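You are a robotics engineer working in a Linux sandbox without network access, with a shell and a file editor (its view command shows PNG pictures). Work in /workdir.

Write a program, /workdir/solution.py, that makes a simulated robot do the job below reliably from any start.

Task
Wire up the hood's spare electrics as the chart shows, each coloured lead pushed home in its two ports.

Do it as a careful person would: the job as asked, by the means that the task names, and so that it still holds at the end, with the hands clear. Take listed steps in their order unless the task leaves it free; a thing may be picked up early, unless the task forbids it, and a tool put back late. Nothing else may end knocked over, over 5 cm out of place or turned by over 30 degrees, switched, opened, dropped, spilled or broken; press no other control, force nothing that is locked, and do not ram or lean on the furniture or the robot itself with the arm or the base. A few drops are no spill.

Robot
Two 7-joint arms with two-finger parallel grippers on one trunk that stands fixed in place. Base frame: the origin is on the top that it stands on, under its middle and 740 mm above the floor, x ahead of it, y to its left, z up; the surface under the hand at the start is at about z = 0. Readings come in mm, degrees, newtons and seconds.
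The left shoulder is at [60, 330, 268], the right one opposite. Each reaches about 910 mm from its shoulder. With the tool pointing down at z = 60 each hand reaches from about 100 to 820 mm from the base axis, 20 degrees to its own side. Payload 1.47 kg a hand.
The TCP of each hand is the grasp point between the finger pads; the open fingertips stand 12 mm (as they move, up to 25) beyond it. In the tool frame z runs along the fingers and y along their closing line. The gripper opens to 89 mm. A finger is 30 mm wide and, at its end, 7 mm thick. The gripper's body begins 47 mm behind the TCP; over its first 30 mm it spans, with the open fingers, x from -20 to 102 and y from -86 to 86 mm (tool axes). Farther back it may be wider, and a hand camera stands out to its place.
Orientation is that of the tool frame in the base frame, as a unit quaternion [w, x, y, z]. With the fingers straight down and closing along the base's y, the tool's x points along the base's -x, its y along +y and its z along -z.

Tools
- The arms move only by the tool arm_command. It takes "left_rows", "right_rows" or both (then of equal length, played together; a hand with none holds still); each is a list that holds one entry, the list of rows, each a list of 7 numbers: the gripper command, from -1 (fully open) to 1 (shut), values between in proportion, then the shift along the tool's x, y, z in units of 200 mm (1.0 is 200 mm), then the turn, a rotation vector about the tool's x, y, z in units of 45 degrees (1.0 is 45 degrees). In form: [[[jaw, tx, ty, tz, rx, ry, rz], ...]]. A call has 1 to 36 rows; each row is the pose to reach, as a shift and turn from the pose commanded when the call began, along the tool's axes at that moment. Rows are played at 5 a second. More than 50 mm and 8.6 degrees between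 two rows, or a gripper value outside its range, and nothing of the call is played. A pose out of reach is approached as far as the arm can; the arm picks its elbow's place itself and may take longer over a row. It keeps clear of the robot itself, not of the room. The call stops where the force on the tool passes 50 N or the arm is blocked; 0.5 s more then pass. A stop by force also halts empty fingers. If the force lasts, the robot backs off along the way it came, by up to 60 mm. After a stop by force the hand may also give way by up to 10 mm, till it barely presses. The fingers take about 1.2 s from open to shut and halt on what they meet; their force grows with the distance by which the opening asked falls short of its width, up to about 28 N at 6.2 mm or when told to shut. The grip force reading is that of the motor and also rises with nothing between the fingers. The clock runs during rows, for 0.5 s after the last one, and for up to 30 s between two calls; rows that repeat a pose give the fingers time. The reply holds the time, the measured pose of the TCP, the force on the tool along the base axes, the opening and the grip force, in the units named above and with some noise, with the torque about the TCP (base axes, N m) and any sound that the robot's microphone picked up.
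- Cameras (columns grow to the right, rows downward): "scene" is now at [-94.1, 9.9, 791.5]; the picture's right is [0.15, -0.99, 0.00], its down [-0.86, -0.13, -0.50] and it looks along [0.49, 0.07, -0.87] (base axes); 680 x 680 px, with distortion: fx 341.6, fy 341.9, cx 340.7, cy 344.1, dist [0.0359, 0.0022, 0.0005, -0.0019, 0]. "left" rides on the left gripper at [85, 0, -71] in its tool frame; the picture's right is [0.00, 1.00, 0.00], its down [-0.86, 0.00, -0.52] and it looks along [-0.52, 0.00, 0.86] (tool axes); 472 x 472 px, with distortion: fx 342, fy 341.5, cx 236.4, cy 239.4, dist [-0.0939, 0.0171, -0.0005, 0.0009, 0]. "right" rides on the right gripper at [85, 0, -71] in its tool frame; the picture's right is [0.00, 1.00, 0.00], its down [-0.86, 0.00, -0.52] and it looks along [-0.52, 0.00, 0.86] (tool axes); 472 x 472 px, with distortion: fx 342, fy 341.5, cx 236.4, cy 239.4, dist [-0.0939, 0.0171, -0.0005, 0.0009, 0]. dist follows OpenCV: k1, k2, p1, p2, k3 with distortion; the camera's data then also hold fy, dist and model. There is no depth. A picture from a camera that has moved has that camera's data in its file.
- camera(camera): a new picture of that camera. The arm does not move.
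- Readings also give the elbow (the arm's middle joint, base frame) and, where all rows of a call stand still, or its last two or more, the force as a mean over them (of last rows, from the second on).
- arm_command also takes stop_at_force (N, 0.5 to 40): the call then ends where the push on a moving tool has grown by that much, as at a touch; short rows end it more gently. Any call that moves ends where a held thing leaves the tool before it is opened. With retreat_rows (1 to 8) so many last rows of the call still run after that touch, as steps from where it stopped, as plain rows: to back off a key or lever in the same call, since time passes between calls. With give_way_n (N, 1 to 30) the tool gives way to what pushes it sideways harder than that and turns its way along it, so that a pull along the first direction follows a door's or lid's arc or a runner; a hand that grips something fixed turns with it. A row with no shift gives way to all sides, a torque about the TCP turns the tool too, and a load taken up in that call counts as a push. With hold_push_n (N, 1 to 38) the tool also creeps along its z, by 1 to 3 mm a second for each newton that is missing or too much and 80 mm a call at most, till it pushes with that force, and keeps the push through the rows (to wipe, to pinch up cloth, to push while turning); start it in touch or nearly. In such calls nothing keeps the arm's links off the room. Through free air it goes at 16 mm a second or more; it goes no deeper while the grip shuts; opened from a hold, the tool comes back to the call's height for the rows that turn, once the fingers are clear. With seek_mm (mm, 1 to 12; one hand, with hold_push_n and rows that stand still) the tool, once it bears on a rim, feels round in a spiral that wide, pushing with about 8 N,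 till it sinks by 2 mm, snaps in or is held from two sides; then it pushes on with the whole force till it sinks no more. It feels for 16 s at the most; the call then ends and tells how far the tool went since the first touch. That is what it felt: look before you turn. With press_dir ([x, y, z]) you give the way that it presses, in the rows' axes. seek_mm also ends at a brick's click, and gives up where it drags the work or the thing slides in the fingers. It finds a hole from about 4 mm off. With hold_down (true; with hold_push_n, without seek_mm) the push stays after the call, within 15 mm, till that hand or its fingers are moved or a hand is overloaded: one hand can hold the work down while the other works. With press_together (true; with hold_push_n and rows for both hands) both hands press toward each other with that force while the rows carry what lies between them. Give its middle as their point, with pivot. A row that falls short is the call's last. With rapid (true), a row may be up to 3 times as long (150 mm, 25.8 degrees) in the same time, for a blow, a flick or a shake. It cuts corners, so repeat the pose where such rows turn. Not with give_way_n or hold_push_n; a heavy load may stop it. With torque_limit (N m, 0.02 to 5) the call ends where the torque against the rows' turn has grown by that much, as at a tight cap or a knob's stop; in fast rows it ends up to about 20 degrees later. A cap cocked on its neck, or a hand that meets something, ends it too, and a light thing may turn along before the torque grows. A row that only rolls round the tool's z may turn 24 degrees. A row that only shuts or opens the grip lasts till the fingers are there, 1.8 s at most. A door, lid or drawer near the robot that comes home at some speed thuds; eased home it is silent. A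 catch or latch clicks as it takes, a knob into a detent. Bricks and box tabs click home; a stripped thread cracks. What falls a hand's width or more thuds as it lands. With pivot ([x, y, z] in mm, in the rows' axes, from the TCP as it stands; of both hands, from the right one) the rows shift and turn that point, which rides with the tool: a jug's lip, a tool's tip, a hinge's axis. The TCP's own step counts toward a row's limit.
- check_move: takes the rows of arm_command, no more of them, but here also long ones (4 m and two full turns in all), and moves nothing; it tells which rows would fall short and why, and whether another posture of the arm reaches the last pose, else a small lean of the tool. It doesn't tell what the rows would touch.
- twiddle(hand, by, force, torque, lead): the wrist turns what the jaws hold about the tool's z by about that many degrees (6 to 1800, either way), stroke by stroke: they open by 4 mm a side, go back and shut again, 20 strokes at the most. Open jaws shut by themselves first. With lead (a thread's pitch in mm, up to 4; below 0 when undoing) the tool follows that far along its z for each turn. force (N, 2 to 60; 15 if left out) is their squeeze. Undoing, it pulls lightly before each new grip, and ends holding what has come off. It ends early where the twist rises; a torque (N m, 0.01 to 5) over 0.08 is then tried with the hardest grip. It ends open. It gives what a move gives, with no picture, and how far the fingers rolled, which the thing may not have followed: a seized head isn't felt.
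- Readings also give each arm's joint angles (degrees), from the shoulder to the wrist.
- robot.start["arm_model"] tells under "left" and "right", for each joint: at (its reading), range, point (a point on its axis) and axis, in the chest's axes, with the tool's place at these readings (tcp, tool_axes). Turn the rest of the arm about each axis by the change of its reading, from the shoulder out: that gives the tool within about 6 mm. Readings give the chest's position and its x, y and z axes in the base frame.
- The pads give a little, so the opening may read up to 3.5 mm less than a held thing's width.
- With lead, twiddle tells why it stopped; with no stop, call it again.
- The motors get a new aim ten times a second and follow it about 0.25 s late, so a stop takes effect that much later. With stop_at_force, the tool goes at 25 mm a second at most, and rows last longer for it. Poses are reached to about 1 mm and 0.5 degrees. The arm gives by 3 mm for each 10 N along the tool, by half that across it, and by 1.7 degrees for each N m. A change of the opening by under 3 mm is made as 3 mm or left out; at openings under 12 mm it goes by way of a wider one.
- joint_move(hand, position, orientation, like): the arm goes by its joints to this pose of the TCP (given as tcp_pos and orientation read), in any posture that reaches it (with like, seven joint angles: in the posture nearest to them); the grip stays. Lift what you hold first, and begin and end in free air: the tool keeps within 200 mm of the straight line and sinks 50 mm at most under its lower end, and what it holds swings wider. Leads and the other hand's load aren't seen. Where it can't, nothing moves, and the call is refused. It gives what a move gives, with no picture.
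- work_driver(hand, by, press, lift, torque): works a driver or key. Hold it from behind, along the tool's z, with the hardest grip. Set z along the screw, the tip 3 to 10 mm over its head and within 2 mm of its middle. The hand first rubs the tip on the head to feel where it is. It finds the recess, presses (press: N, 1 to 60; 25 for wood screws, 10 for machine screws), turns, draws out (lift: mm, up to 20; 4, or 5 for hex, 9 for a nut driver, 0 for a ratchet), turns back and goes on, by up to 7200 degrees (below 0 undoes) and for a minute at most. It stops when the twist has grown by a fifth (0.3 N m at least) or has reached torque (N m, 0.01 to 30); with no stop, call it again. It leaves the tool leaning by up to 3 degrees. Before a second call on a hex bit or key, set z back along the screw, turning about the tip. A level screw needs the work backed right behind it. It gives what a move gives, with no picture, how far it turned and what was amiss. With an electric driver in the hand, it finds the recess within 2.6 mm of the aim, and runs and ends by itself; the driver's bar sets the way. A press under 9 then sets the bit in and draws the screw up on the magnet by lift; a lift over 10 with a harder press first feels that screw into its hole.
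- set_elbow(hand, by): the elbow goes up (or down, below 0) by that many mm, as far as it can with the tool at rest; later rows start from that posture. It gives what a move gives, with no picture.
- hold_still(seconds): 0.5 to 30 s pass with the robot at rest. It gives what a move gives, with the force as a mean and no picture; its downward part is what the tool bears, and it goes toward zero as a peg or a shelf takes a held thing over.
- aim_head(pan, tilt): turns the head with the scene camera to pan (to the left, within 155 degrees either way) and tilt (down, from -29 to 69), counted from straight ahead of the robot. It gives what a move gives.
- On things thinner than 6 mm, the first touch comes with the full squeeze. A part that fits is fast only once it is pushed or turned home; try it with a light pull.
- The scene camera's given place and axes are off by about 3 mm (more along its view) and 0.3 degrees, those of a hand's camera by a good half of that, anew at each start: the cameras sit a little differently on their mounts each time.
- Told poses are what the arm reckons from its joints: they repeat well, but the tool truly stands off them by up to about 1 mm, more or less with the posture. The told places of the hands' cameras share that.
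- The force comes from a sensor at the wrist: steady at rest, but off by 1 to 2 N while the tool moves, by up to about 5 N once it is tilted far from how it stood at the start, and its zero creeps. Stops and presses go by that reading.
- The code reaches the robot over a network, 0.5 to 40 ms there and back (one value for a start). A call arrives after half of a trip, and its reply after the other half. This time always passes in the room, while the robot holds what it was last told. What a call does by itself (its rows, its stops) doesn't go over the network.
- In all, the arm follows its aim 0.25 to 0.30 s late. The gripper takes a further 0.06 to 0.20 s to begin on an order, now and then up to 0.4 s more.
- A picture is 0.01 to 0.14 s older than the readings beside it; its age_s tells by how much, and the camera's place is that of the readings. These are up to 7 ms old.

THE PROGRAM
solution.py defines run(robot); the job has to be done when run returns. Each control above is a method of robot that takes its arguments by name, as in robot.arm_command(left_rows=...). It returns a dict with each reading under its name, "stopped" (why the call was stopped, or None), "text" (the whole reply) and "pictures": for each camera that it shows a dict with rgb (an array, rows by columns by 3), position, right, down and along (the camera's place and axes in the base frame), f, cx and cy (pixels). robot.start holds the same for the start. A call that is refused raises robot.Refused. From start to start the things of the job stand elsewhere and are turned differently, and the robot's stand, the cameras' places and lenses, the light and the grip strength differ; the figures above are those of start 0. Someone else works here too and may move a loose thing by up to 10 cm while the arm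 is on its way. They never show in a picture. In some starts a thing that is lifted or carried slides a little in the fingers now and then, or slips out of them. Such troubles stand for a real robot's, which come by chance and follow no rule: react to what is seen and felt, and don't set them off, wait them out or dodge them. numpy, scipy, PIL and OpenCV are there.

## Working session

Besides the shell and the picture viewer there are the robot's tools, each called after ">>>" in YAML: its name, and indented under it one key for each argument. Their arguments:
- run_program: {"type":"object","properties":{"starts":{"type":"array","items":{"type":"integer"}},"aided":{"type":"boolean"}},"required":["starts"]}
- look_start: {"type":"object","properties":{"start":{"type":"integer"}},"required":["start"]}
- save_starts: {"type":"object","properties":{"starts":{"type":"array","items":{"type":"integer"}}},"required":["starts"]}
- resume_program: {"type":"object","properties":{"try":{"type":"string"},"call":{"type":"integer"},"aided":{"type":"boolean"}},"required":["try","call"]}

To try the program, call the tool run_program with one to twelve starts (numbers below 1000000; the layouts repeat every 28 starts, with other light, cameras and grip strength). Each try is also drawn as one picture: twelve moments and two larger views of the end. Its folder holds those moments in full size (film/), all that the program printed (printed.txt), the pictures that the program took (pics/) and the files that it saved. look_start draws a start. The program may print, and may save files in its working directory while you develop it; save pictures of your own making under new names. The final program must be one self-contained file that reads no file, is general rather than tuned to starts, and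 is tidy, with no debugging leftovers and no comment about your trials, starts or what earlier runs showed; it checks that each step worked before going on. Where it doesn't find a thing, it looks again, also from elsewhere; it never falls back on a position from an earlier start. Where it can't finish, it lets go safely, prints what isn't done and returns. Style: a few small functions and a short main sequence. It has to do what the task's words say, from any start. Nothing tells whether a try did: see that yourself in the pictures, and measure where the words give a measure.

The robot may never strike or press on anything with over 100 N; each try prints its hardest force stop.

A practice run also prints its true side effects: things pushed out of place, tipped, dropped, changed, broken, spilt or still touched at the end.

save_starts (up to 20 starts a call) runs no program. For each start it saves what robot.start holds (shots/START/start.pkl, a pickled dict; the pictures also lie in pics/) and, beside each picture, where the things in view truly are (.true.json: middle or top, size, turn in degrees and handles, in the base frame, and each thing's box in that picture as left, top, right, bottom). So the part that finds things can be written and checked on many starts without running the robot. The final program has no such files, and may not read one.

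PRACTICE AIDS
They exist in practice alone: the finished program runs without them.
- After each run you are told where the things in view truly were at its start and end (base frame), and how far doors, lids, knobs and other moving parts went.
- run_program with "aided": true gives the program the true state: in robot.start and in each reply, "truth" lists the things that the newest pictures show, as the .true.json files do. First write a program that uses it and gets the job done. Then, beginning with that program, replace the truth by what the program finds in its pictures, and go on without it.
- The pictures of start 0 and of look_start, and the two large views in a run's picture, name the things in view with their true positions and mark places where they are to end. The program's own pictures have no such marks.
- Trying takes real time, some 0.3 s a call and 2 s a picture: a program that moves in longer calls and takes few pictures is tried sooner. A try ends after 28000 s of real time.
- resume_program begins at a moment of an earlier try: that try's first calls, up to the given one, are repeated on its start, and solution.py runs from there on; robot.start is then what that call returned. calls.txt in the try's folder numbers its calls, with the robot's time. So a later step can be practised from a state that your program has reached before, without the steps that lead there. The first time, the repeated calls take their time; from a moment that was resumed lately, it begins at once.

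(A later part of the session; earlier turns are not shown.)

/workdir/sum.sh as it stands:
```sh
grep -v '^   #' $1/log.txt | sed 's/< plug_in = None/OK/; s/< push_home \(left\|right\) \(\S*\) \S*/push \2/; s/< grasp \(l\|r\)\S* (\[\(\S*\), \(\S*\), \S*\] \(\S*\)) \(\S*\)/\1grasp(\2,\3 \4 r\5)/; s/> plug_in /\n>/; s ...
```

View /workdir/v/a.png

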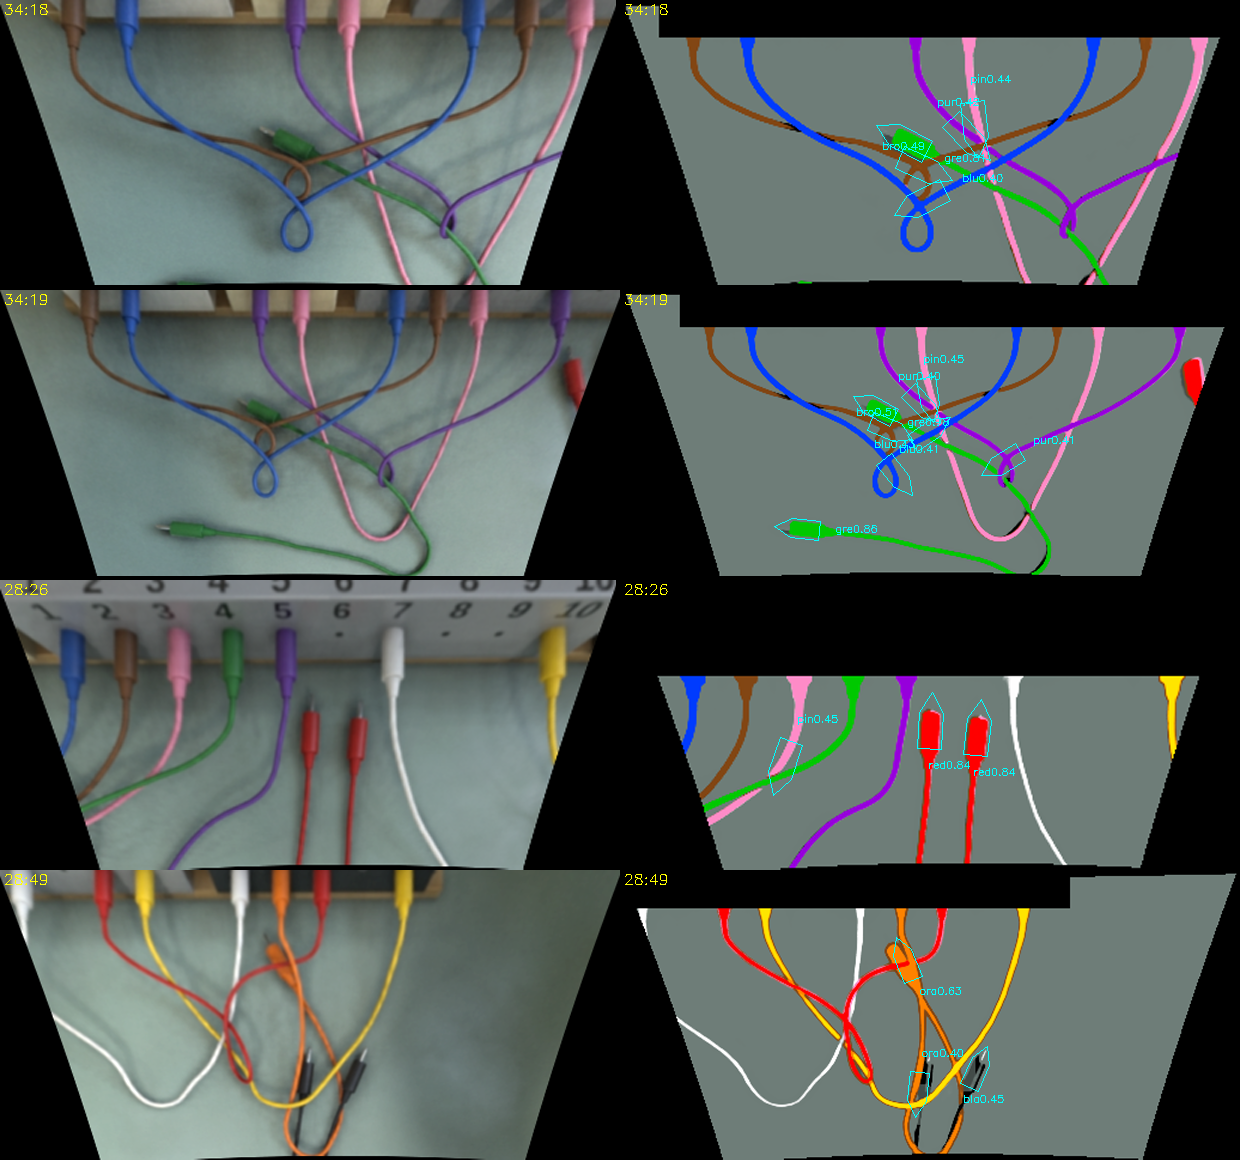

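```bash
cd /workdir && for s in 29 31 46 53; do echo == $s; sh sum.sh runs/012_start$s 900 | awk '/^> check/{n++} n<1' | grep -v '^> [a-z]* find v[0-9]* ([^)]*) cr[0-9]* .grasp([^)]*)+ push [-0-9]*+ OK' | sed 's/find //g; s/grasp//g; s/-> True/->/g' | cut -c1-520; done; ls runs/012_start34/pics | head -12 | tr '\n' ' '
```

```text
== 29
board [412.  -40.2   0. ] 0.23 parkl ports [413.5 -39.8   0. ] 0.11 0.9333333333333333 parkr ports [413.7 -40.3   0. ] -0.05 1.0 
>order (brown blue pink purple green) 
> pink v8 (-37,153 y-24 s0.87) cr1168 PULL v9 l(-137.2,165.3 y20 r1.60)+ -> (-117,120 y0 s9) v12 (-164,127 y-125 s0.50) cr14 l(-160.4,132.6 y-125)- v13 (-168,114 y151 s0.41) cr99 PULL v14 l(-127.8,95.0 y159 r1.60)+ -> (-169,65 y61 s9) v16 (-235,110 y171 s0.85) cr3 l(-228.3,108.8 y171)+ push 205+ OK 
> purple v18 (-44,299 y0 s0.84) cr64 PULL v19 l(-146.5,283.8 y24 r1.60)+ ELBOW#174 off 46 -> (-150,159 y0 s9) v20 (-133,176 y-48 s0.80) cr81 PULL v21 l(-170.4,214.6 y-48 r1.60)+ ELBOW#188 off 46 -> (-165,139 y0 s9) v22 (-204,163 y-130 s0.79) cr1 l(-199.9,167.9 y-130)+ push 15+ OK 
>order (yellow white black red orange) 
> white v30 (-56,-143 y-22 s0.52) cr150 PULL v31 parkr l(-96.9,-126.6 y-26 r1.60)+ -> (-164,-141 y0 s9) parkl v32 (-161,-167 y-57 s0.68) cr0 r(-164.7,-161.3 y-57)+ ELBOW#289 off 32 push -205+ OK 
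> red v36 (-52,-67 y41 s0.86) cr1058 PULL v37 r(-129.9,-117.3 y17 r1.60)+ -> (-85,-0 y0 s9) v39 (-72,-109 y26 s0.66) cr113 PULL v40 r(-130.7,-133.1 y14 r1.60)+ -> (-101,-20 y0 s9) v41 (-121,-38 y-26 s0.85) cr3 r(-127.6,-34.6 y-26)+ push -265- layback v42 (-127,-33 y-10 s0.83) cr5 r(-134.3,-31.5 y-10)+ push -265+ OK 
> orange v43 (-156,-334 y21 s0.82) cr2 PULL v44 -> False < plug_in STUCK a orange plug would not go in
== 31
board [478.5 -85.8   0. ] -0.28 parkl ports [466.4 -90.6   0. ] -0.1 1.0 parkr ports [463.8 -89.7   0. ] 0.1 1.0 
>order (pink brown purple blue green) 
> brown v6 (-64,206 y-25 s0.68) cr135 PULL v7 l(-104.0,224.2 y-25 r1.60)+ -> (-67,264 y-0 s9) v8 (-52,256 y2 s0.83) cr2 l(-59.0,255.3 y2)+ push 105+ OK 
> purple v11 (-88,297 y87 s0.87) cr86 PULL v12 l(-91.3,253.1 y83 r1.60)+ -> (-146,305 y-0 s9) v13 (-133,330 y14 s0.86) cr84 PULL v14 l(-174.9,318.4 y22 r1.60)+ ELBOW#132 off 58 -> (-130,425 y-0 s9) v16 (-207,419 y77 s0.87) cr0 ELBOW#144 off 32 ELBOW#145 off 348 l(-208.2,412.2 y77)+ push 15+ OK 
>order (yellow white black red orange) 
> red v30 (-46,-48 y46 s0.62) cr93 PULL v31 ELBOW#291 off 40 r(-146.5,-116.2 y10 r1.60)- -> v32 (-46,-47 y46 s0.62) cr96 PULL v33 r(-136.6,-114.3 y18 r1.60)+ -> (-84,-15 y-0 s9) v35 (-38,-80 y27 s0.63) cr1032 PULL v36 r(-85.5,-104.1 y15 r1.60)+ -> (-84,-15 y-0 s9) v39 (-91,-111 y1 s0.44) cr97 PULL v40 ELBOW#339 off 33 r(-174.2,-119.1 y21 r1.60)- -> v41 (-91,-110 y2 s0.44) cr96 PULL v42 ELBOW#347 off 31 r(-164.7,-115.5 y10 r1.60)- -> v43 (-90,-110 y3 s0.45) cr95 PULL v44 r(-173.6,-118.6 y19 r1.60)- -> v45 (-90,-110 
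== 46
board [ 457.7 -192.     0. ] 0.23 parkl ports [ 466.7 -189.8    0. ] -0.16 0.9333333333333333 parkr ports [ 463.4 -189.7    0. ] -0.14 1.0 
>order (pink purple brown blue green) 
> brown v8 (-147,198 y49 s0.87) cr22 PULL v9 l(-151.6,192.6 y49)+ -> (-186,217 y0 s9) v10 (-185,220 y43 s0.87) cr0 l(-189.7,215.4 y43)+ push 360+ OK 
> blue parkl v11 (-92,23 y-1 s0.87) cr1 r(-99.0,22.7 y-1)+ push 135+ OK 
> blue v12 (-71,58 y-28 s0.65) cr117 PULL v13 r(-77.7,61.4 y-28)+ -> (-121,37 y0 s9) v14 (-98,29 y-35 s0.86) cr160 PULL v15 r(-103.5,33.5 y-35)+ -> (-169,37 y0 s9) v16 (-128,30 y-60 s0.83) cr0 r(-131.3,36.5 y-60)+ push 330+ OK 
> green parkr v17 (-81,360 y-21 s0.89) cr1 l(-87.8,362.2 y-21)+ push 300+ OK 
>order (yellow white red black orange) 
> white v24 (-78,-143 y-31 s0.52) cr100 PULL v25 r(-115.0,-120.5 y-31 r1.60)+ -> (-87,-223 y0 s9) v26 (-93,-241 y-34 s0.73) cr0 r(-99.1,-237.4 y-34)+ push -205+ OK 
> red v28 (-65,-57 y26 s0.61) cr41 PULL v29 r(-71.7,-60.5 y26)+ -> (-105,-23 y0 s9) v30 (-94,-11 y62 s0.86) cr0 r(-97.7,-16.7 y62)+ push -265+ OK 
> black v32 (-180,-247 y-11 s0.65) cr65 PULL v33 r(-223.6,-241.6 y5 r1.60)+ ELBOW#321 off 31 -> (-168,-143 y0 s9) ELBOW#324 off 66 v34 (-168,-135 y5 s0.73) cr0 r(-174.9,-135.8 y5)+ push -75+ OK 
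> orange v35 (-149,-254 y-90 s0.85) cr129 PULL v36 -> False r(-149.4,-247.2 y-90)+ push -235+ OK 
== 53
board [417.3  16.3   0. ] 0.0 parkr parkl ports [414.6  10.5   0. ] 0.01 0.9333333333333333 parkr ports [414.7  10.2   0. ] 0.15 1.0 
>order (brown pink purple green blue) 
> pink v6 (-84,151 y34 s0.77) cr110 PULL v7 l(-119.8,125.7 y38 r1.60)+ -> (-144,167 y-0 s9) v8 (-127,202 y48 s0.77) cr112 PULL v9 l(-156.9,169.1 y48 r1.60)+ -> (-128,126 y-0 s9) v11 (-98,178 y25 s0.76) cr109 PULL v12 l(-137.5,159.2 y25 r1.60)+ -> (-80,226 y-0 s9) v13 (-82,230 y19 s0.88) cr0 l(-88.5,227.5 y19)+ push 205+ OK 
> purple v15 (-92,319 y34 s0.63) cr83 PULL v16 l(-170.0,251.5 y54 r1.60)+ -> (-79,446 y-0 s9) v17 (-82,426 y-2 s0.89) cr47 PULL v18 l(-88.6,426.4 y-2)+ -> (-79,466 y-0 s9) v19 (-78,464 y16 s0.88) cr0 l(-85.1,462.0 y16)+ push 15+ OK 
> green v21 (-37,369 y40 s0.85) cr1088 PULL v22 -> False < plug_in STUCK a green plug would not go in 
> blue v23 (-102,15 y4 s0.87) cr54 PULL v24 l(-146.3,12.0 y4 r1.60)+ -> (-208,87 y-0 s9) v25 (-191,108 y28 s0.88) cr0 l(-197.2,105.0 y28)+ push 135+ OK 
>order (white yellow black red orange) 
> black v39 (-43,-207 y-0 s0.40) cr92 PULL v40 parkr l(-142.8,-266.9 y44 r1.60)+ -> (-97,-154 y-0 s9) parkl v41 (-103,-182 y-18 s0.70) cr111 PULL v42 parkr l(-194.2,-183.3 y14 r1.60)+ -> (-113,-134 y-0 s9) parkl v44 (-152,-189 y-40 s0.82) cr58 PULL v45 parkr l(-198.9,-173.0 y20 r1.60)+ -> (-209,-133 y-0 s9) parkl v48 (-176,-245 y-103 s0.70) cr1 PULL v49 r(-172.7,-201.6 y-71 r1.60)+ ELBOW#379 off 54 -> (-209,-135 y-13 s9) v51 (-200,-199 y-147 s0.81) cr64 PULL v52 parkr l(-194.0,-195.4 y-147)- -> parkl v53 (-200,-199
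> red v65 (-66,-57 y58 s0.60) cr87 PULL v66 r(-129.4,-124.9 y30 r1.60)+ -> (-80,-14 y-0 s9) v68 (-90,-63 y-25 s0.88) cr32 PULL v69 r(-130.7,-45.7 y-17 r1.60)+ -> (-80,-14 y-0 s9) v70 (-88,-17 y-0 s0.84) cr0 r(-94.7,-17.2 y-0)+ push -265+ OK 
000_left.json 000_left.png 000_right.json 000_right.png 000_scene.json 000_scene.png 007_left.json 007_left.png 012_right.json 012_right.png 017_right.json 017_right.png 
```

```bash
cd /workdir && wc core.py dev.py && sed -n 1,420p core.py
```

```text
  816  4872 40977 core.py
  100   648  5080 dev.py
  916  5520 46057 total
"""Wires the hood's units as their chart shows. Lengths are in mm, angles in degrees, forces in N."""
from collections import namedtuple
from itertools import combinations, permutations

import cv2
import numpy as np
from numpy.linalg import norm
from scipy import optimize
from scipy.spatial.transform import Rotation

# The board of units, measured ahead of its face and left of the switch unit's middle.
PORTS = np.r_[360, 330, 300, 235, 205, 135:-136:-30, -205:-326:-30].astype(float)
PORT_Z, BOX_TOP, BENCH = 42., 72., 600.
MAT, WOOD = (100, 117, 108), (115, 88, 55)
TOPS = [(0, 85, -350, 385, (70, 62, 52)), (0, 85, 275, 385, (190, 190, 188)),
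        (48, 73, 331, 372, (165, 38, 35)), (0, 85, 179, 261, (175, 172, 138)),
        (0, 85, -160, 160, (115, 118, 130)), (42, 79, -99, 100, (180, 180, 175)),
        (0, 85, -350, -180, (48, 50, 54))]

# Each lead's colour as the chart prints it, and its tone (see tone) against the mat.
INKS = dict(green=(70, 130, 80), purple=(100, 60, 150), brown=(115, 85, 65), pink=(235, 150, 185),
            blue=(50, 90, 175), red=(195, 45, 50), white=(235, 235, 235), yellow=(235, 205, 60),
            black=(45, 45, 48), orange=(230, 125, 55))
TONES = dict(green=(-.18, -.39, -.37), purple=(-.12, .4, .59), brown=(-.36, .36, -.21), pink=(.25, .49, .17),
             blue=(-.17, -.27, .48), red=(-.31, 1., .02), white=(.56, .12, .04), yellow=(.02, .26, -.98),
             black=(-.88, .07, .02), orange=(-.18, .61, -.62))
PLUG_RADIUS, PLUG_HALF, CORD_RADIUS, LEAD_LENGTH = 6., 12., 1.6, 400.

# The hand: the open finger's outline (tool x, z), its working opening and the TCP's working heights.
FINGER = np.array([(-14.3, -24), (-14.3, 10.4), (14.2, 10.4), (25.7, -.9), (25.7, -25)])
OPENING, GRIP_BACK = 22., 7.
TOUCH_Z, GRIP_Z, CARRY_Z, CLEAR_Z, SURVEY_Z = 25.2, 28.5, 92., 170., 270.
UP = np.array([0., 0., 1.])

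Plug = namedtuple('Plug', 'middle yaw score')


class Stuck(Exception):
    """A step that could not be done."""


# ---------------------------------------------------------------- geometry

def heading(yaw):
    return np.array([np.cos(np.radians(yaw)), np.sin(np.radians(yaw)), 0.])


def bearing(vector):
    return np.degrees(np.arctan2(vector[1], vector[0]))


def wrap(angle):
    return (angle + 180) % 360 - 180


class Frame:
    """Level axes on the bench: ahead along yaw, left and up."""

    def __init__(self, origin, yaw):
        self.origin, self.yaw = np.array([origin[0], origin[1], 0.]), yaw
        self.axes = np.array([heading(yaw), heading(yaw + 90), UP])

    def at(self, ahead, left=0., up=0.):
        return self.origin + np.stack(np.broadcast_arrays(ahead, left, up), -1) @ self.axes

    def local(self, point):
        return (point - self.origin) @ self.axes.T

    def pose(self, ahead, left, up, pitch=0.):
        """The tool there, fingers down and pitched forward, its camera behind it."""
        return self.at(ahead, left, up), Rotation.from_euler('ZY', [self.yaw, 180 - pitch], degrees=True)


def at_height(pose, up):
    return np.r_[pose[0][:2], up], pose[1]


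def raised(pose):
    return at_height(pose, max(pose[0][2], CLEAR_Z))


def steps_along(start, path, pace):
    """The poses of a path, cut into steps that the arm takes in one row each."""
    steps = []
    for (p, r), (goal, facing) in zip([start, *path], path):
        turn = (r.inv() * facing).as_rotvec()
        count = int(max(norm(goal - p) / pace, np.degrees(norm(turn)) / 8.4)) + 1
        steps += [(p + k * (goal - p), r * Rotation.from_rotvec(k * turn)) for k in np.arange(1, count + 1) / count]
    return steps


def polish(misfit, start, steps):
    simplex = start + np.eye(len(start) + 1, len(start), -1) * steps
    return optimize.minimize(misfit, start, method='Nelder-Mead',
                             options=dict(initial_simplex=simplex, xatol=.05, fatol=1e-4))


# ---------------------------------------------------------------- pictures

def camera_axes(pic):
    return np.array([pic['right'], pic['down'], pic['along']])


def project(pic, points):
    x, y, z = np.moveaxis((points - pic['position']) @ camera_axes(pic).T, -1, 0)
    z = np.maximum(z, .4 * np.hypot(x, y) + 1e-6)
    x, y = x / z, y / z
    k1, k2, p1, p2, k3 = pic['dist']
    r2 = x * x + y * y
    gain = 1 + r2 * (k1 + r2 * (k2 + r2 * k3))
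    return np.stack([pic['cx'] + pic['f'] * (x * gain + 2 * p1 * x * y + p2 * (r2 + 2 * x * x)),
                     pic['cy'] + pic['fy'] * (y * gain + 2 * p2 * x * y + p1 * (r2 + 2 * y * y))], -1)


def sample(pic, image, points, outside=np.nan):
    """What an image taken like pic shows at a grid of points in the room."""
    pixels = project(pic, points).astype(np.float32)
    return cv2.remap(image, pixels[..., 0], pixels[..., 1], cv2.INTER_LINEAR, borderValue=(outside,) * 4)


def soften(image, width):
    return cv2.GaussianBlur(image, (0, 0), width)


def log_colour(rgb):
    return np.log(np.asarray(rgb, np.float32) + 12)


def tone(rgb, ground):
    """Lightness, redness and blueness of a colour against the ground that it lies on."""
    r, g, b = np.moveaxis(np.log((rgb / ground + .1) / 1.1), -1, 0)
    return np.stack([(r + g + b) / 3, r - g, b - g], -1).astype(np.float32)


def camera_error(pic, position, rotation, width):
    """How far a hand camera sits off its told place, in its own axes, from the open fingers' outline."""
    edge = np.diff(FINGER, axis=0)[:, None]
    along = FINGER[:-1, None] + np.linspace(.2, .8, 15)[:, None] * edge
    outward = edge[..., ::-1] * (-1, 1) / norm(edge, axis=-1, keepdims=True)
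    xz = np.array([along + outward, along - outward]).reshape(2, -1, 2)
    points = np.concatenate([np.insert(xz, 1, y, -1) for y in (width / 2, -width / 2)], 1)
    points = position + points @ rotation.as_matrix().T

    def misfit(error):
        outside, inside = sample(pic, grey, points - error @ camera_axes(pic))
        return np.nanmean(inside - outside)

    error = np.zeros(3)
    for blur in (4, 1.2):
        grey = soften(log_colour(pic['rgb']).mean(-1), blur)
        error = polish(misfit, error, 1).x
    return error


# ---------------------------------------------------------------- the board and its chart

def board_model():
    """Points on the units' tops and faces and on the mat before them, with their colours."""
    rows = [(a, BOX_TOP) for a in range(2, 85, 4)] + [(0, z) for z in range(16, 70, 8)]
    rows += [(-3, 9)] + [(a, 0) for a in range(-26, -10, 4)]
    ahead, left, up = points = np.array([np.broadcast_arrays(a, np.arange(-368., 405, 4), z)
                                         for a, z in rows]).swapaxes(0, 1)
    colours = np.where(up[..., None] == 9, WOOD, MAT)
    for near, far, rightmost, leftmost, colour in TOPS:
        colours[(ahead >= near) & (ahead < far) & (left >= rightmost) & (left < leftmost) & (up > 12)] = colour
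    return points, log_colour(colours)


def match_board(pic):
    """The board's frame in a picture of the head camera, and how well the board matches there."""
    def detail(image):
        image = image + 2 * (image - image.mean(-1, keepdims=True))
        return image - cv2.blur(image, (41, 41))

    def rough(yaw):
        turned = Frame((0, 0), yaw)
        view = detail(sample(pic, image, turned.at(ahead, left, BOX_TOP), 4.5))
        match = cv2.matchTemplate(view, model[points[2, :, 0] == BOX_TOP], cv2.TM_CCOEFF_NORMED)
        _, score, _, (j, i) = cv2.minMaxLoc(match)
        return score, *turned.at(ahead[i, j] - points[0, 0, 0], left[i, j] - points[1, 0, 0])[:2], yaw

    def misfit(x):
        view = detail(sample(pic, image, Frame(x, x[2]).at(*points), 4.5))
        return -np.corrcoef(view.ravel(), model.ravel())[0, 1]

    points, colours = board_model()
    model, image = detail(colours), log_colour(pic['rgb'])
    ahead, left = np.mgrid[100:800:4., -800:800:4.]
    fit = polish(misfit, np.array(max(map(rough, np.arange(-90, 90, 3.)))[1:]), (12, 8, 2))
    return Frame(fit.x, fit.x[2]), -fit.fun


def match_ports(board, pics):
    """The board's frame refined on the row of port holes, and the share of the holes in view that fit."""
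    def moved(x):
        return Frame(board.at(x[0], x[1]), board.yaw + x[2])

    def holes(x):
        points = moved(x).at(0, PORTS[None], PORT_Z)
        return np.concatenate([sample(pic, dark, points)[0] for pic, dark in zip(pics, spots)])

    def misfit(x):
        return -np.nansum(holes(x))

    greys = [log_colour(pic['rgb']).mean(-1) for pic in pics]
    spots = [np.tanh(8 * (soften(grey, 4) - soften(grey, 2))) for grey in greys]
    best = polish(misfit, min(np.mgrid[-14:15:2, -10:11:2, -1.5:1.6:.5].reshape(3, -1).T, key=misfit), (1, 1, .2)).x
    seen = holes(best)
    return moved(best), np.mean(seen[np.isfinite(seen)] > .25)


def match_chart(pic, board):
    """Each colour's two ports, from the coloured dots under the chart's port names; None if unclear."""
    def reading(row, first, scale):
        cost = unlike[row, np.round(first + scale * (PORTS[0] - PORTS)).astype(int)]
        colours = optimize.linear_sum_assignment(cost.repeat(2, 1))[1] // 2
        return cost[np.arange(len(PORTS)), colours].mean(), colours, cost.argmin(1)

    height, left = np.mgrid[30:-50:-1., 290:-290:-1.]
    view = sample(pic, pic['rgb'], board.at(218 + .342 * height, left, 275 + .94 * height), 0)
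    paper = cv2.morphologyEx(cv2.blur(view, (3, 3)), cv2.MORPH_CLOSE, np.ones((41, 41))) + 1.
    ink = tone(cv2.blur(view, (3, 7)), paper)
    unlike = norm((ink[:, :, None] - tone(np.array(list(INKS.values())), 235.)) * (.7, 1, 1), axis=-1)
    _, colours, likeliest = min((reading(row, first, scale) for row in range(10, 70, 3) for first in range(30, 190)
                                 for scale in np.linspace(.525, .545, 5)), key=lambda r: r[0])
    if np.sum(colours != likeliest) <= 1:
        return {name: list(PORTS[colours == k]) for k, name in enumerate(INKS)}


# ---------------------------------------------------------------- the leads on the mat

def mat_colour(rgb, known):
    """The bare mat's colour at every place of a view, under the light that falls there."""
    hue = tone(rgb, np.median(rgb[known], 0) + 1.)[..., 1:]
    plain = cv2.erode(np.float32(known & (norm(hue, axis=-1) < .25)), np.ones((3, 3)))[..., None]
    filled = soften(rgb * plain, 12) / (soften(plain, 12)[..., None] + 1e-9)
    return cv2.medianBlur(np.where(plain > 0, rgb, filled).astype(np.uint8), 41) + 1.


def lead_shares(rgb, mat):
    """For every pixel, how likely it shows each lead and not the mat."""
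    tones = np.array(list(TONES.values()))
    ratios = 1.1 * np.exp(tones @ np.linalg.inv([[1 / 3, 1, 0], [1 / 3, -1, -1], [1 / 3, 0, 1]])) - .1
    expected = np.float32(mat[:, :, None] * ratios)
    expected = tone(expected / np.maximum(expected.max(-1, keepdims=True) / 255, 1), mat[:, :, None])
    seen, weights = tone(rgb, mat), np.float32((.5, 1, 1))
    unlike = norm((seen[:, :, None] - expected) * weights, axis=-1) / (.7 + norm(expected * weights, axis=-1))
    bare = norm((seen - np.clip(seen[..., :1], -.3, .1) * (1, 0, 0)) * weights, axis=-1) / .9
    odds = np.exp(-30 * np.dstack([unlike, bare]))
    return np.float32(odds / odds.sum(-1, keepdims=True))[..., :-1]


class TopView:
    """A hand camera's picture laid flat at a height, a pixel to the millimetre, and sorted by colour."""

    def __init__(self, pic, board, height=PLUG_RADIUS):
        self.board, self.eye = board, board.local(pic['position'])
        rays = [(x, y, 1) for x in (-.72, .72) for y in (-.74, .08)] @ camera_axes(pic) @ board.axes.T
        corners = (self.eye + rays * (height - self.eye[2]) / rays[:, 2:])[:, :2]
        self.corner = corners.min(0)
        ahead, left = np.indices(np.ptp(corners, axis=0).astype(int)) + self.corner[:, None, None]
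        points = board.at(ahead, left, height)
        column, row = np.moveaxis(project(pic, points), -1, 0)
        self.known = ((abs(row - 132) < 130) & (abs(column - 235.5) < 233) & (abs(left) < BENCH)
                      & ((ahead < -7 - height / 6) | (abs(left - 17) > 390)))
        self.rgb = sample(pic, soften(pic['rgb'], .7), points, 0)
        shares = lead_shares(self.rgb, mat_colour(self.rgb, self.known)) * self.known[..., None]
        self.leads = dict(zip(TONES, np.moveaxis(shares, -1, 0).copy()))
        coloured = shares.sum(-1) - self.leads['black']
        self.leads['black'] *= 1 - .6 * cv2.dilate(np.float32(cv2.blur(coloured, (9, 9)) > .8), np.ones((25, 25)))
        self.things = coloured + self.leads['black']
        self.thick = cv2.morphologyEx(self.things, cv2.MORPH_OPEN, np.ones((7, 7)))

    def at(self, image, points, outside=0.):
        cells = np.float32(self.board.local(points)[..., :2] - self.corner)
        return cv2.remap(image, cells[..., 1], cells[..., 0], cv2.INTER_LINEAR, borderValue=outside)

    def shows(self, points):
        return self.at(np.float32(self.known), points).min() > .5

    def likeness(self, image, frame, front=18):
        """How well a plug lying in this frame, seen from its cord up to front, explains an image."""
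        along, across = np.mgrid[-34.:front, -10:11.]
        beyond = abs(across) - np.interp(along, [-24, -23, -13, -12, 12, 13], [1.6, 2.6, 4.3, 6, 6, -9])
        seen = self.at(image, frame.at(along, across))
        return seen[beyond <= 0].mean() - seen[beyond > 1].mean()

    def plugs(self, colour):
        """The plugs of a colour that are wholly in view, the clearest first."""
        def misfit(x):
            return -self.likeness(image, Frame(x, x[2]))

        image, found = soften(self.leads[colour], .8), []
        blobs = cv2.blur(image, (9, 9)) - cv2.blur(image, (31, 31))
        for _ in range(6):
            _, strength, _, cell = cv2.minMaxLoc(blobs)
            if strength < .3:
                break
            spot = self.board.at(*(self.corner + cell[::-1]))
            guesses = (np.r_[(spot + shift * heading(yaw))[:2], yaw]
                       for yaw in range(0, 360, 10) for shift in range(-12, 13, 4))
            fit = polish(misfit, min(guesses, key=misfit), (2, 2, 5))
            plug = Plug(np.r_[fit.x[:2], 0], wrap(fit.x[2]), -fit.fun)
            cv2.circle(blobs, cell, 12, 0, -1)
            found += [plug] * int(plug.score > .4)
        found.sort(key=lambda plug: -plug.score)
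        return [plug for k, plug in enumerate(found) if self.shows(Frame(*plug[:2]).at(*np.mgrid[-30:16:15, -3:4:6]))
                and not any(np.all(abs(Frame(*other[:2]).local(plug.middle)[:2]) < (30, 9)) for other in found[:k])]

    def cord(self, colour, plug):
        """Frames along a plug's cord, 5 mm apart and facing the plug, as far as it can be followed."""
        image, turns = soften(self.leads[colour], 1), np.arange(-24, 25, 4.)
        frames = [Frame(plug.middle - 24 * heading(plug.yaw), plug.yaw)]
        while len(frames) < 30:
            fan = np.array([Frame(frames[-1].origin, frames[-1].yaw + turn).at(np.arange(-3, -20, -2.))
                            for turn in turns])
            support = self.at(image, fan).mean(1) - .002 * abs(turns)
            if support.max() < .12:
                break
            yaw = frames[-1].yaw + turns[support.argmax()]
            frames.append(Frame(frames[-1].origin - 5 * heading(yaw), yaw))
        return frames

    def crowding(self, colour, grip, radius, low=()):
        """The area of things in the way of a grip on a lead; the fingers pass over the cords of the low colours."""
        along, across = np.mgrid[-17:20., -20:21.]
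        points = grip.at(along, across)
        things = self.at(self.things, points, .2)
        beside = things - .9 * sum(self.at(self.leads[name], points) for name in low)
        over = (things - self.at(self.leads[colour], points)) * (abs(across) < radius - 2) * (along > -4)
        return np.sum(np.where(abs(across) > radius + 3.5, np.maximum(beside, self.at(self.thick, points)), over))

    def gap(self, colour, port):
        """How far a plug of this colour stands out of a port; None if it is not in it."""
        image = soften(self.leads[colour], .8)
        score, gap = max((self.likeness(image, Frame(self.board.at(-PLUG_HALF - gap, port + side), self.board.yaw), -3), gap)
                         for gap in np.arange(-4, 14, .5) for side in range(-3, 4))
        return gap if score > .25 else None


# ---------------------------------------------------------------- the arms

class Arm:
    """An arm's kinematics, to try out postures before the arm takes them."""

    def __init__(self, model, chest):
        self.rest, (self.low, self.high) = np.radians(model['at']), np.radians(model['range']).T
        self.points, self.tcp = np.add(model['point'], chest), np.add(model['tcp'], chest)
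        self.base, self.axes = self.points[0], model['axis'] / norm(model['axis'], axis=1, keepdims=True)
        self.tool = np.transpose(model['tool_axes'])

    def forward(self, angles):
        """The tool's place and axes, and each joint's place and axis."""
        turned, shift, joints = np.eye(3), np.zeros(3), []
        turns = Rotation.from_rotvec(self.axes * (angles - self.rest)[:, None]).as_matrix()
        for point, axis, turn in zip(self.points, self.axes, turns):
            joints.append((turned @ point + shift, turned @ axis))
            shift, turned = shift + turned @ (point - turn @ point), turned @ turn
        return turned @ self.tcp + shift, turned @ self.tool, *np.swapaxes(joints, 0, 1)

    def pose(self, angles):
        tcp, tool, _, _ = self.forward(angles)
        return tcp, Rotation.from_matrix(tool)

    def azimuth(self, point):
        """The first joint's angle that turns the arm toward a point."""
        return bearing(point - self.base) * self.axes[0, 2]

    def follow(self, angles, poses, ease=(1,) * 7):
        """The postures that take the tool through poses with the least joint motion; None if out of reach."""
        postures = []
        for goal, facing in poses:
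            for _ in range(30):
                tcp, tool, places, axes = self.forward(angles)
                error = np.r_[goal - tcp, 300 * Rotation.from_matrix(facing.as_matrix() @ tool.T).as_rotvec()]
                if norm(error) < 1:
                    break
                jacobian, free = np.vstack([np.cross(axes, tcp - places).T, 300 * axes.T]), np.array(ease, float)
                for _ in range(2):
                    moving = jacobian * free
                    change = free * (moving.T @ np.linalg.solve(moving @ moving.T + 30 * np.eye(6), error))
                    free *= (angles + change > self.low) & (angles + change < self.high)
                angles = np.clip(angles + change / max(1, 3 * abs(change).max()), self.low, self.high)
            else:
                return None
            postures.append(angles)
        return postures

    def postures(self, pose):
        """Upright postures for a pose: the wrist straight or folded over, and wound either way."""
        azimuth = self.azimuth(pose[0])
        for twist, bend in ((0, 50), (172, -50), (-172, -50)):
            _, tool, _, axes = self.forward(np.radians([azimuth, 10, 0, 120, twist, bend, 0]))
            roll = wrap((bearing(pose[1].apply((0, 1, 0))) - bearing(tool[:, 1])) * np.sign(axes[6, 2]))
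            for winding in (roll - 360, roll, roll + 360):
                if abs(winding) < 210:
                    seed = np.radians([azimuth, 10, 0, 120, twist, bend, np.clip(winding, -170, 170)])
                    yield from self.follow(seed, [pose], (1, 1, .4, 1, .3, 1, 1)) or []

    def strain(self, postures, board):
        """How awkward postures are: above 1, the arm comes too near the wall, the chart, the robot or a joint's end."""
        tcp, tool, places, _ = map(np.array, zip(*map(self.forward, postures)))
        elbow, low = places[:, 3], tcp[:, 2] < CLEAR_Z - 5
        parts = np.array([*np.linspace(elbow, places[:, 5], 4), places[:, 6], tcp, tcp + tool @ (70, 0, -70)])
        radii = np.array([105, 90, 75, 65, 55, 30, 40])[:, None]
        ahead, left, up = np.moveaxis(board.local(parts), -1, 0)
        pole, other, own = (norm((parts - self.base * side)[..., :2], axis=-1) for side in (0, (1, -1, 1), 1))
        inner = 215 if board.local(self.base)[1] + BENCH < 400 else 185
        gaps = [np.array([left + BENCH, np.maximum(110 + .36 * up - ahead, abs(left) - 300), pole, other - 80]) - radii,
                own[-2:] - 110, own[-2] - inner * low, np.where(ahead[-2] > 5, up[-2] - 150, 60),
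                3 * (167 - np.degrees(np.abs(postures)[:, 6]))]
        sideways = np.cross(UP, tcp - self.base)
        swing = abs(np.sum((elbow - self.base) * sideways, -1)) / norm(sideways, axis=-1)
        return max(1 - min(map(np.min, gaps)) / 60, swing.max() / 290)


def folded(posture):
    return abs(posture[4]) > np.pi / 2
```

```bash
cd /workdir; cat dev.py; cat sum.sh build.sh
```

```text
# ================================================================ development logging (not in the final file)
import pickle as _pickle, time as _time, traceback as _tb, re as _re
_LOG, _N, _T0, _ROBOT = [None], [0, 0], _time.time(), [None]
def _log(*a):
    if _LOG[0] is None: _LOG[0] = open('log.txt', 'w')
    print(*a, file=_LOG[0], flush=True)
def _s(x, B=None):
    B = B or _B[0]
    if isinstance(x, Plug): return 'Plug(%.0f,%.0f y%.0f s%.2f)' % (*B.local(x.middle)[:2], wrap(x.yaw - B.yaw), x.score)
    if isinstance(x, Frame): return 'F(%.0f,%.0f y%.0f)' % (*B.local(x.origin)[:2], wrap(x.yaw - B.yaw))
    if isinstance(x, TopView): return 'view%d' % x.number
    if isinstance(x, Hand): return x.side
    if isinstance(x, Job): return ''
    if isinstance(x, (tuple, list)): return '(' + ' '.join(map(_s, x)) + ')'
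    if isinstance(x, (float, np.floating)): return '%.2f' % x
    if isinstance(x, Rotation): return 'y%.0f' % wrap(bearing(-x.as_matrix()[:, 0]) - B.yaw)
    if isinstance(x, np.ndarray): return str((B.local(x) if x.shape == (3,) else x).round(1).tolist())
    if isinstance(x, dict) and 'rgb' in x: return 'pic'
    return str(x)
_B = [Frame((0, 0), 0)]
class _Robot:
    def __init__(s, r): s._r = r; s.start = r.start; s.Refused = r.Refused
    def __getattr__(s, name):
        def call(**k):
            _N[0] += 1
            try: r = getattr(s._r, name)(**k)
            except s.Refused as e:
                _log('   #%d %s REFUSED %s' % (_N[0], name, e)); raise
            side = k.get('hand') or ('left' if 'left_rows' in k else 'right' if 'right_rows' in k else None)
            if name == 'check_move' and 'fall short' in r['text']: _log('   check', r['text'][:200])
            if side and side + '_tcp_pos' in r:
                extra = [l[:150] for l in r['text'].split('\n') if not l.startswith(('left_', 'right_', 'chest', 'head', 'clock', 'stops so far', 'left joints allow', 'right joints allow'))]
                R = Rotation.from_quat(np.roll(r[side + '_orientation'], -1))
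                _log('   #%d t%.0f %s %s%s %s %s w%.1f F%s j%s el%.0f %s' % (_N[0], r['clock'], side[0].upper(), name[:5], len(k[side + '_rows'][0]) if side + '_rows' in k else '', _s(np.array(r[side + '_tcp_pos'])), _s(R), r[side + '_gripper_width'],
                     np.round(_B[0].axes @ r[side + '_wrist_force']).astype(int).tolist(), np.round(np.array(r[side + '_joint angles'])[[1, 2, 4, 5, 6]]).astype(int).tolist(), _B[0].local(np.array(r[side + '_elbow']))[1], ' | '.join(extra)))
            return r
        return call
def _trace(owner, name, quiet=False):
    f = owner[name] if isinstance(owner, dict) else getattr(owner, name)
    def g(*a, **k):
        if not quiet: _log('>', name, *map(_s, a))
        try: r = f(*a, **k)
        except Stuck as e:
            _log('<', name, 'STUCK', e); raise
        _log('<', name, *(map(_s, a) if quiet else ()), '=', _s(r))
        return r
    if isinstance(owner, dict): owner[name] = g
    else: setattr(owner, name, g)
_tv = TopView.__init__
def _tv2(self, pic, board, *a):
    _N[1] += 1; self.number = _N[1]
    _pickle.dump((dict(pic, rgb=cv2.imencode('.png', pic['rgb'])[1]), board.origin, board.yaw, a), open('view%03d.pkl' % _N[1], 'wb'))
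    _tv(self, pic, board, *a)
TopView.__init__ = _tv2
_fb = find_board
def find_board(robot):
    b = _fb(robot); _log('board', b.origin.round(1), round(b.yaw, 2)); _B[0] = b; return b
_mp = match_ports
def match_ports(board, pics):
    b, s = _mp(board, pics); _log('ports', b.origin.round(1), round(b.yaw, 2), s); _B[0] = b; return b, s
for _n in ('push_home', 'lay_back'): _trace(globals(), _n, True)
for _n in ('plug_in', 'check'): _trace(Job, _n)
for _n in ('order',): _trace(Job, _n, True)
for _n in ('grasp', 'park'): _trace(Hand, _n, True)
_fd = Job.find
def _fd2(self, colour, ports):
    v, p = _fd(self, colour, ports); _log('find v%d %s cr%.0f' % (v.number, _s(p), self.crowding(v, colour, grip_on(p), PLUG_RADIUS))); return v, p
Job.find = _fd2
_pf = Job.pull_free
def _pf2(self, colour, plug, port, tried):
    _log('PULL v%d' % (_N[1] + 1)); r = _pf(self, colour, plug, port, tried)
    _log('->', r, *[_s(p) for p in self.sightings[colour] if p.score == 9]); return r
Job.pull_free = _pf2
_ab = Job.able
def _ab2(self, *path):
    h = _ab(self, *path)
    if not h: _log('   # noplan', _s(list(path)))
    return h
Job.able = _ab2
_gp = TopView.gap
def _gp2(self, colour, port):
    g = _gp(self, colour, port); _log('%s:%s' % (colour[:3], g)); return g
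TopView.gap = _gp2
_mv = Hand.move
def _mv2(self, *path, **k):
    guess = self.arm.follow(self.angles, steps_along(self.aim, path or [self.aim], 45))
    r = _mv(self, *path, **k)
    if r and guess:
        e = norm(self.arm.forward(guess[-1])[2][3] - self.arm.forward(self.angles)[2][3])
        if e > 30: _log('ELBOW#%d off %.0f' % (_N[0], e))
    return r
Hand.move = _mv2
_run = run
def run(robot):
    try: _run(_Robot(robot))
    except Exception:
        _log(_tb.format_exc()); print(_tb.format_exc()[-600:])
    _log('real %.0f s' % (_time.time() - _T0))
grep -v '^   #' $1/log.txt | sed 's/< plug_in = None/OK/; s/< push_home \(left\|right\) \(\S*\) \S*/push \2/; s/< grasp \(l\|r\)\S* (\[\(\S*\), \(\S*\), \S*\] \(\S*\)) \(\S*\)/\1grasp(\2,\3 \4 r\5)/; s/> plug_in /\n>/; s/< park \(l\|r\).*/park\1/; s/< lay_back.*/layback/; s/< order.*=/\n>order/; s/Plug//g; s/\.00//g; s/ = True/+/; s/ = \(False\|None\)/-/; s/ r6)/)/' | tr '\n' ' ' | sed 's/ >/\n>/g' | cut -c1-${2:-700}; echo; grep -h 'leant\|its limit\|blocked\|REFUSED\|thud' $1/log.txt | cut -c1-250 | head -5; grep -o ' t[0-9]* ' $1/log.txt | tail -1
cat /workdir/core.py /workdir/dev.py > /workdir/solution.py
```

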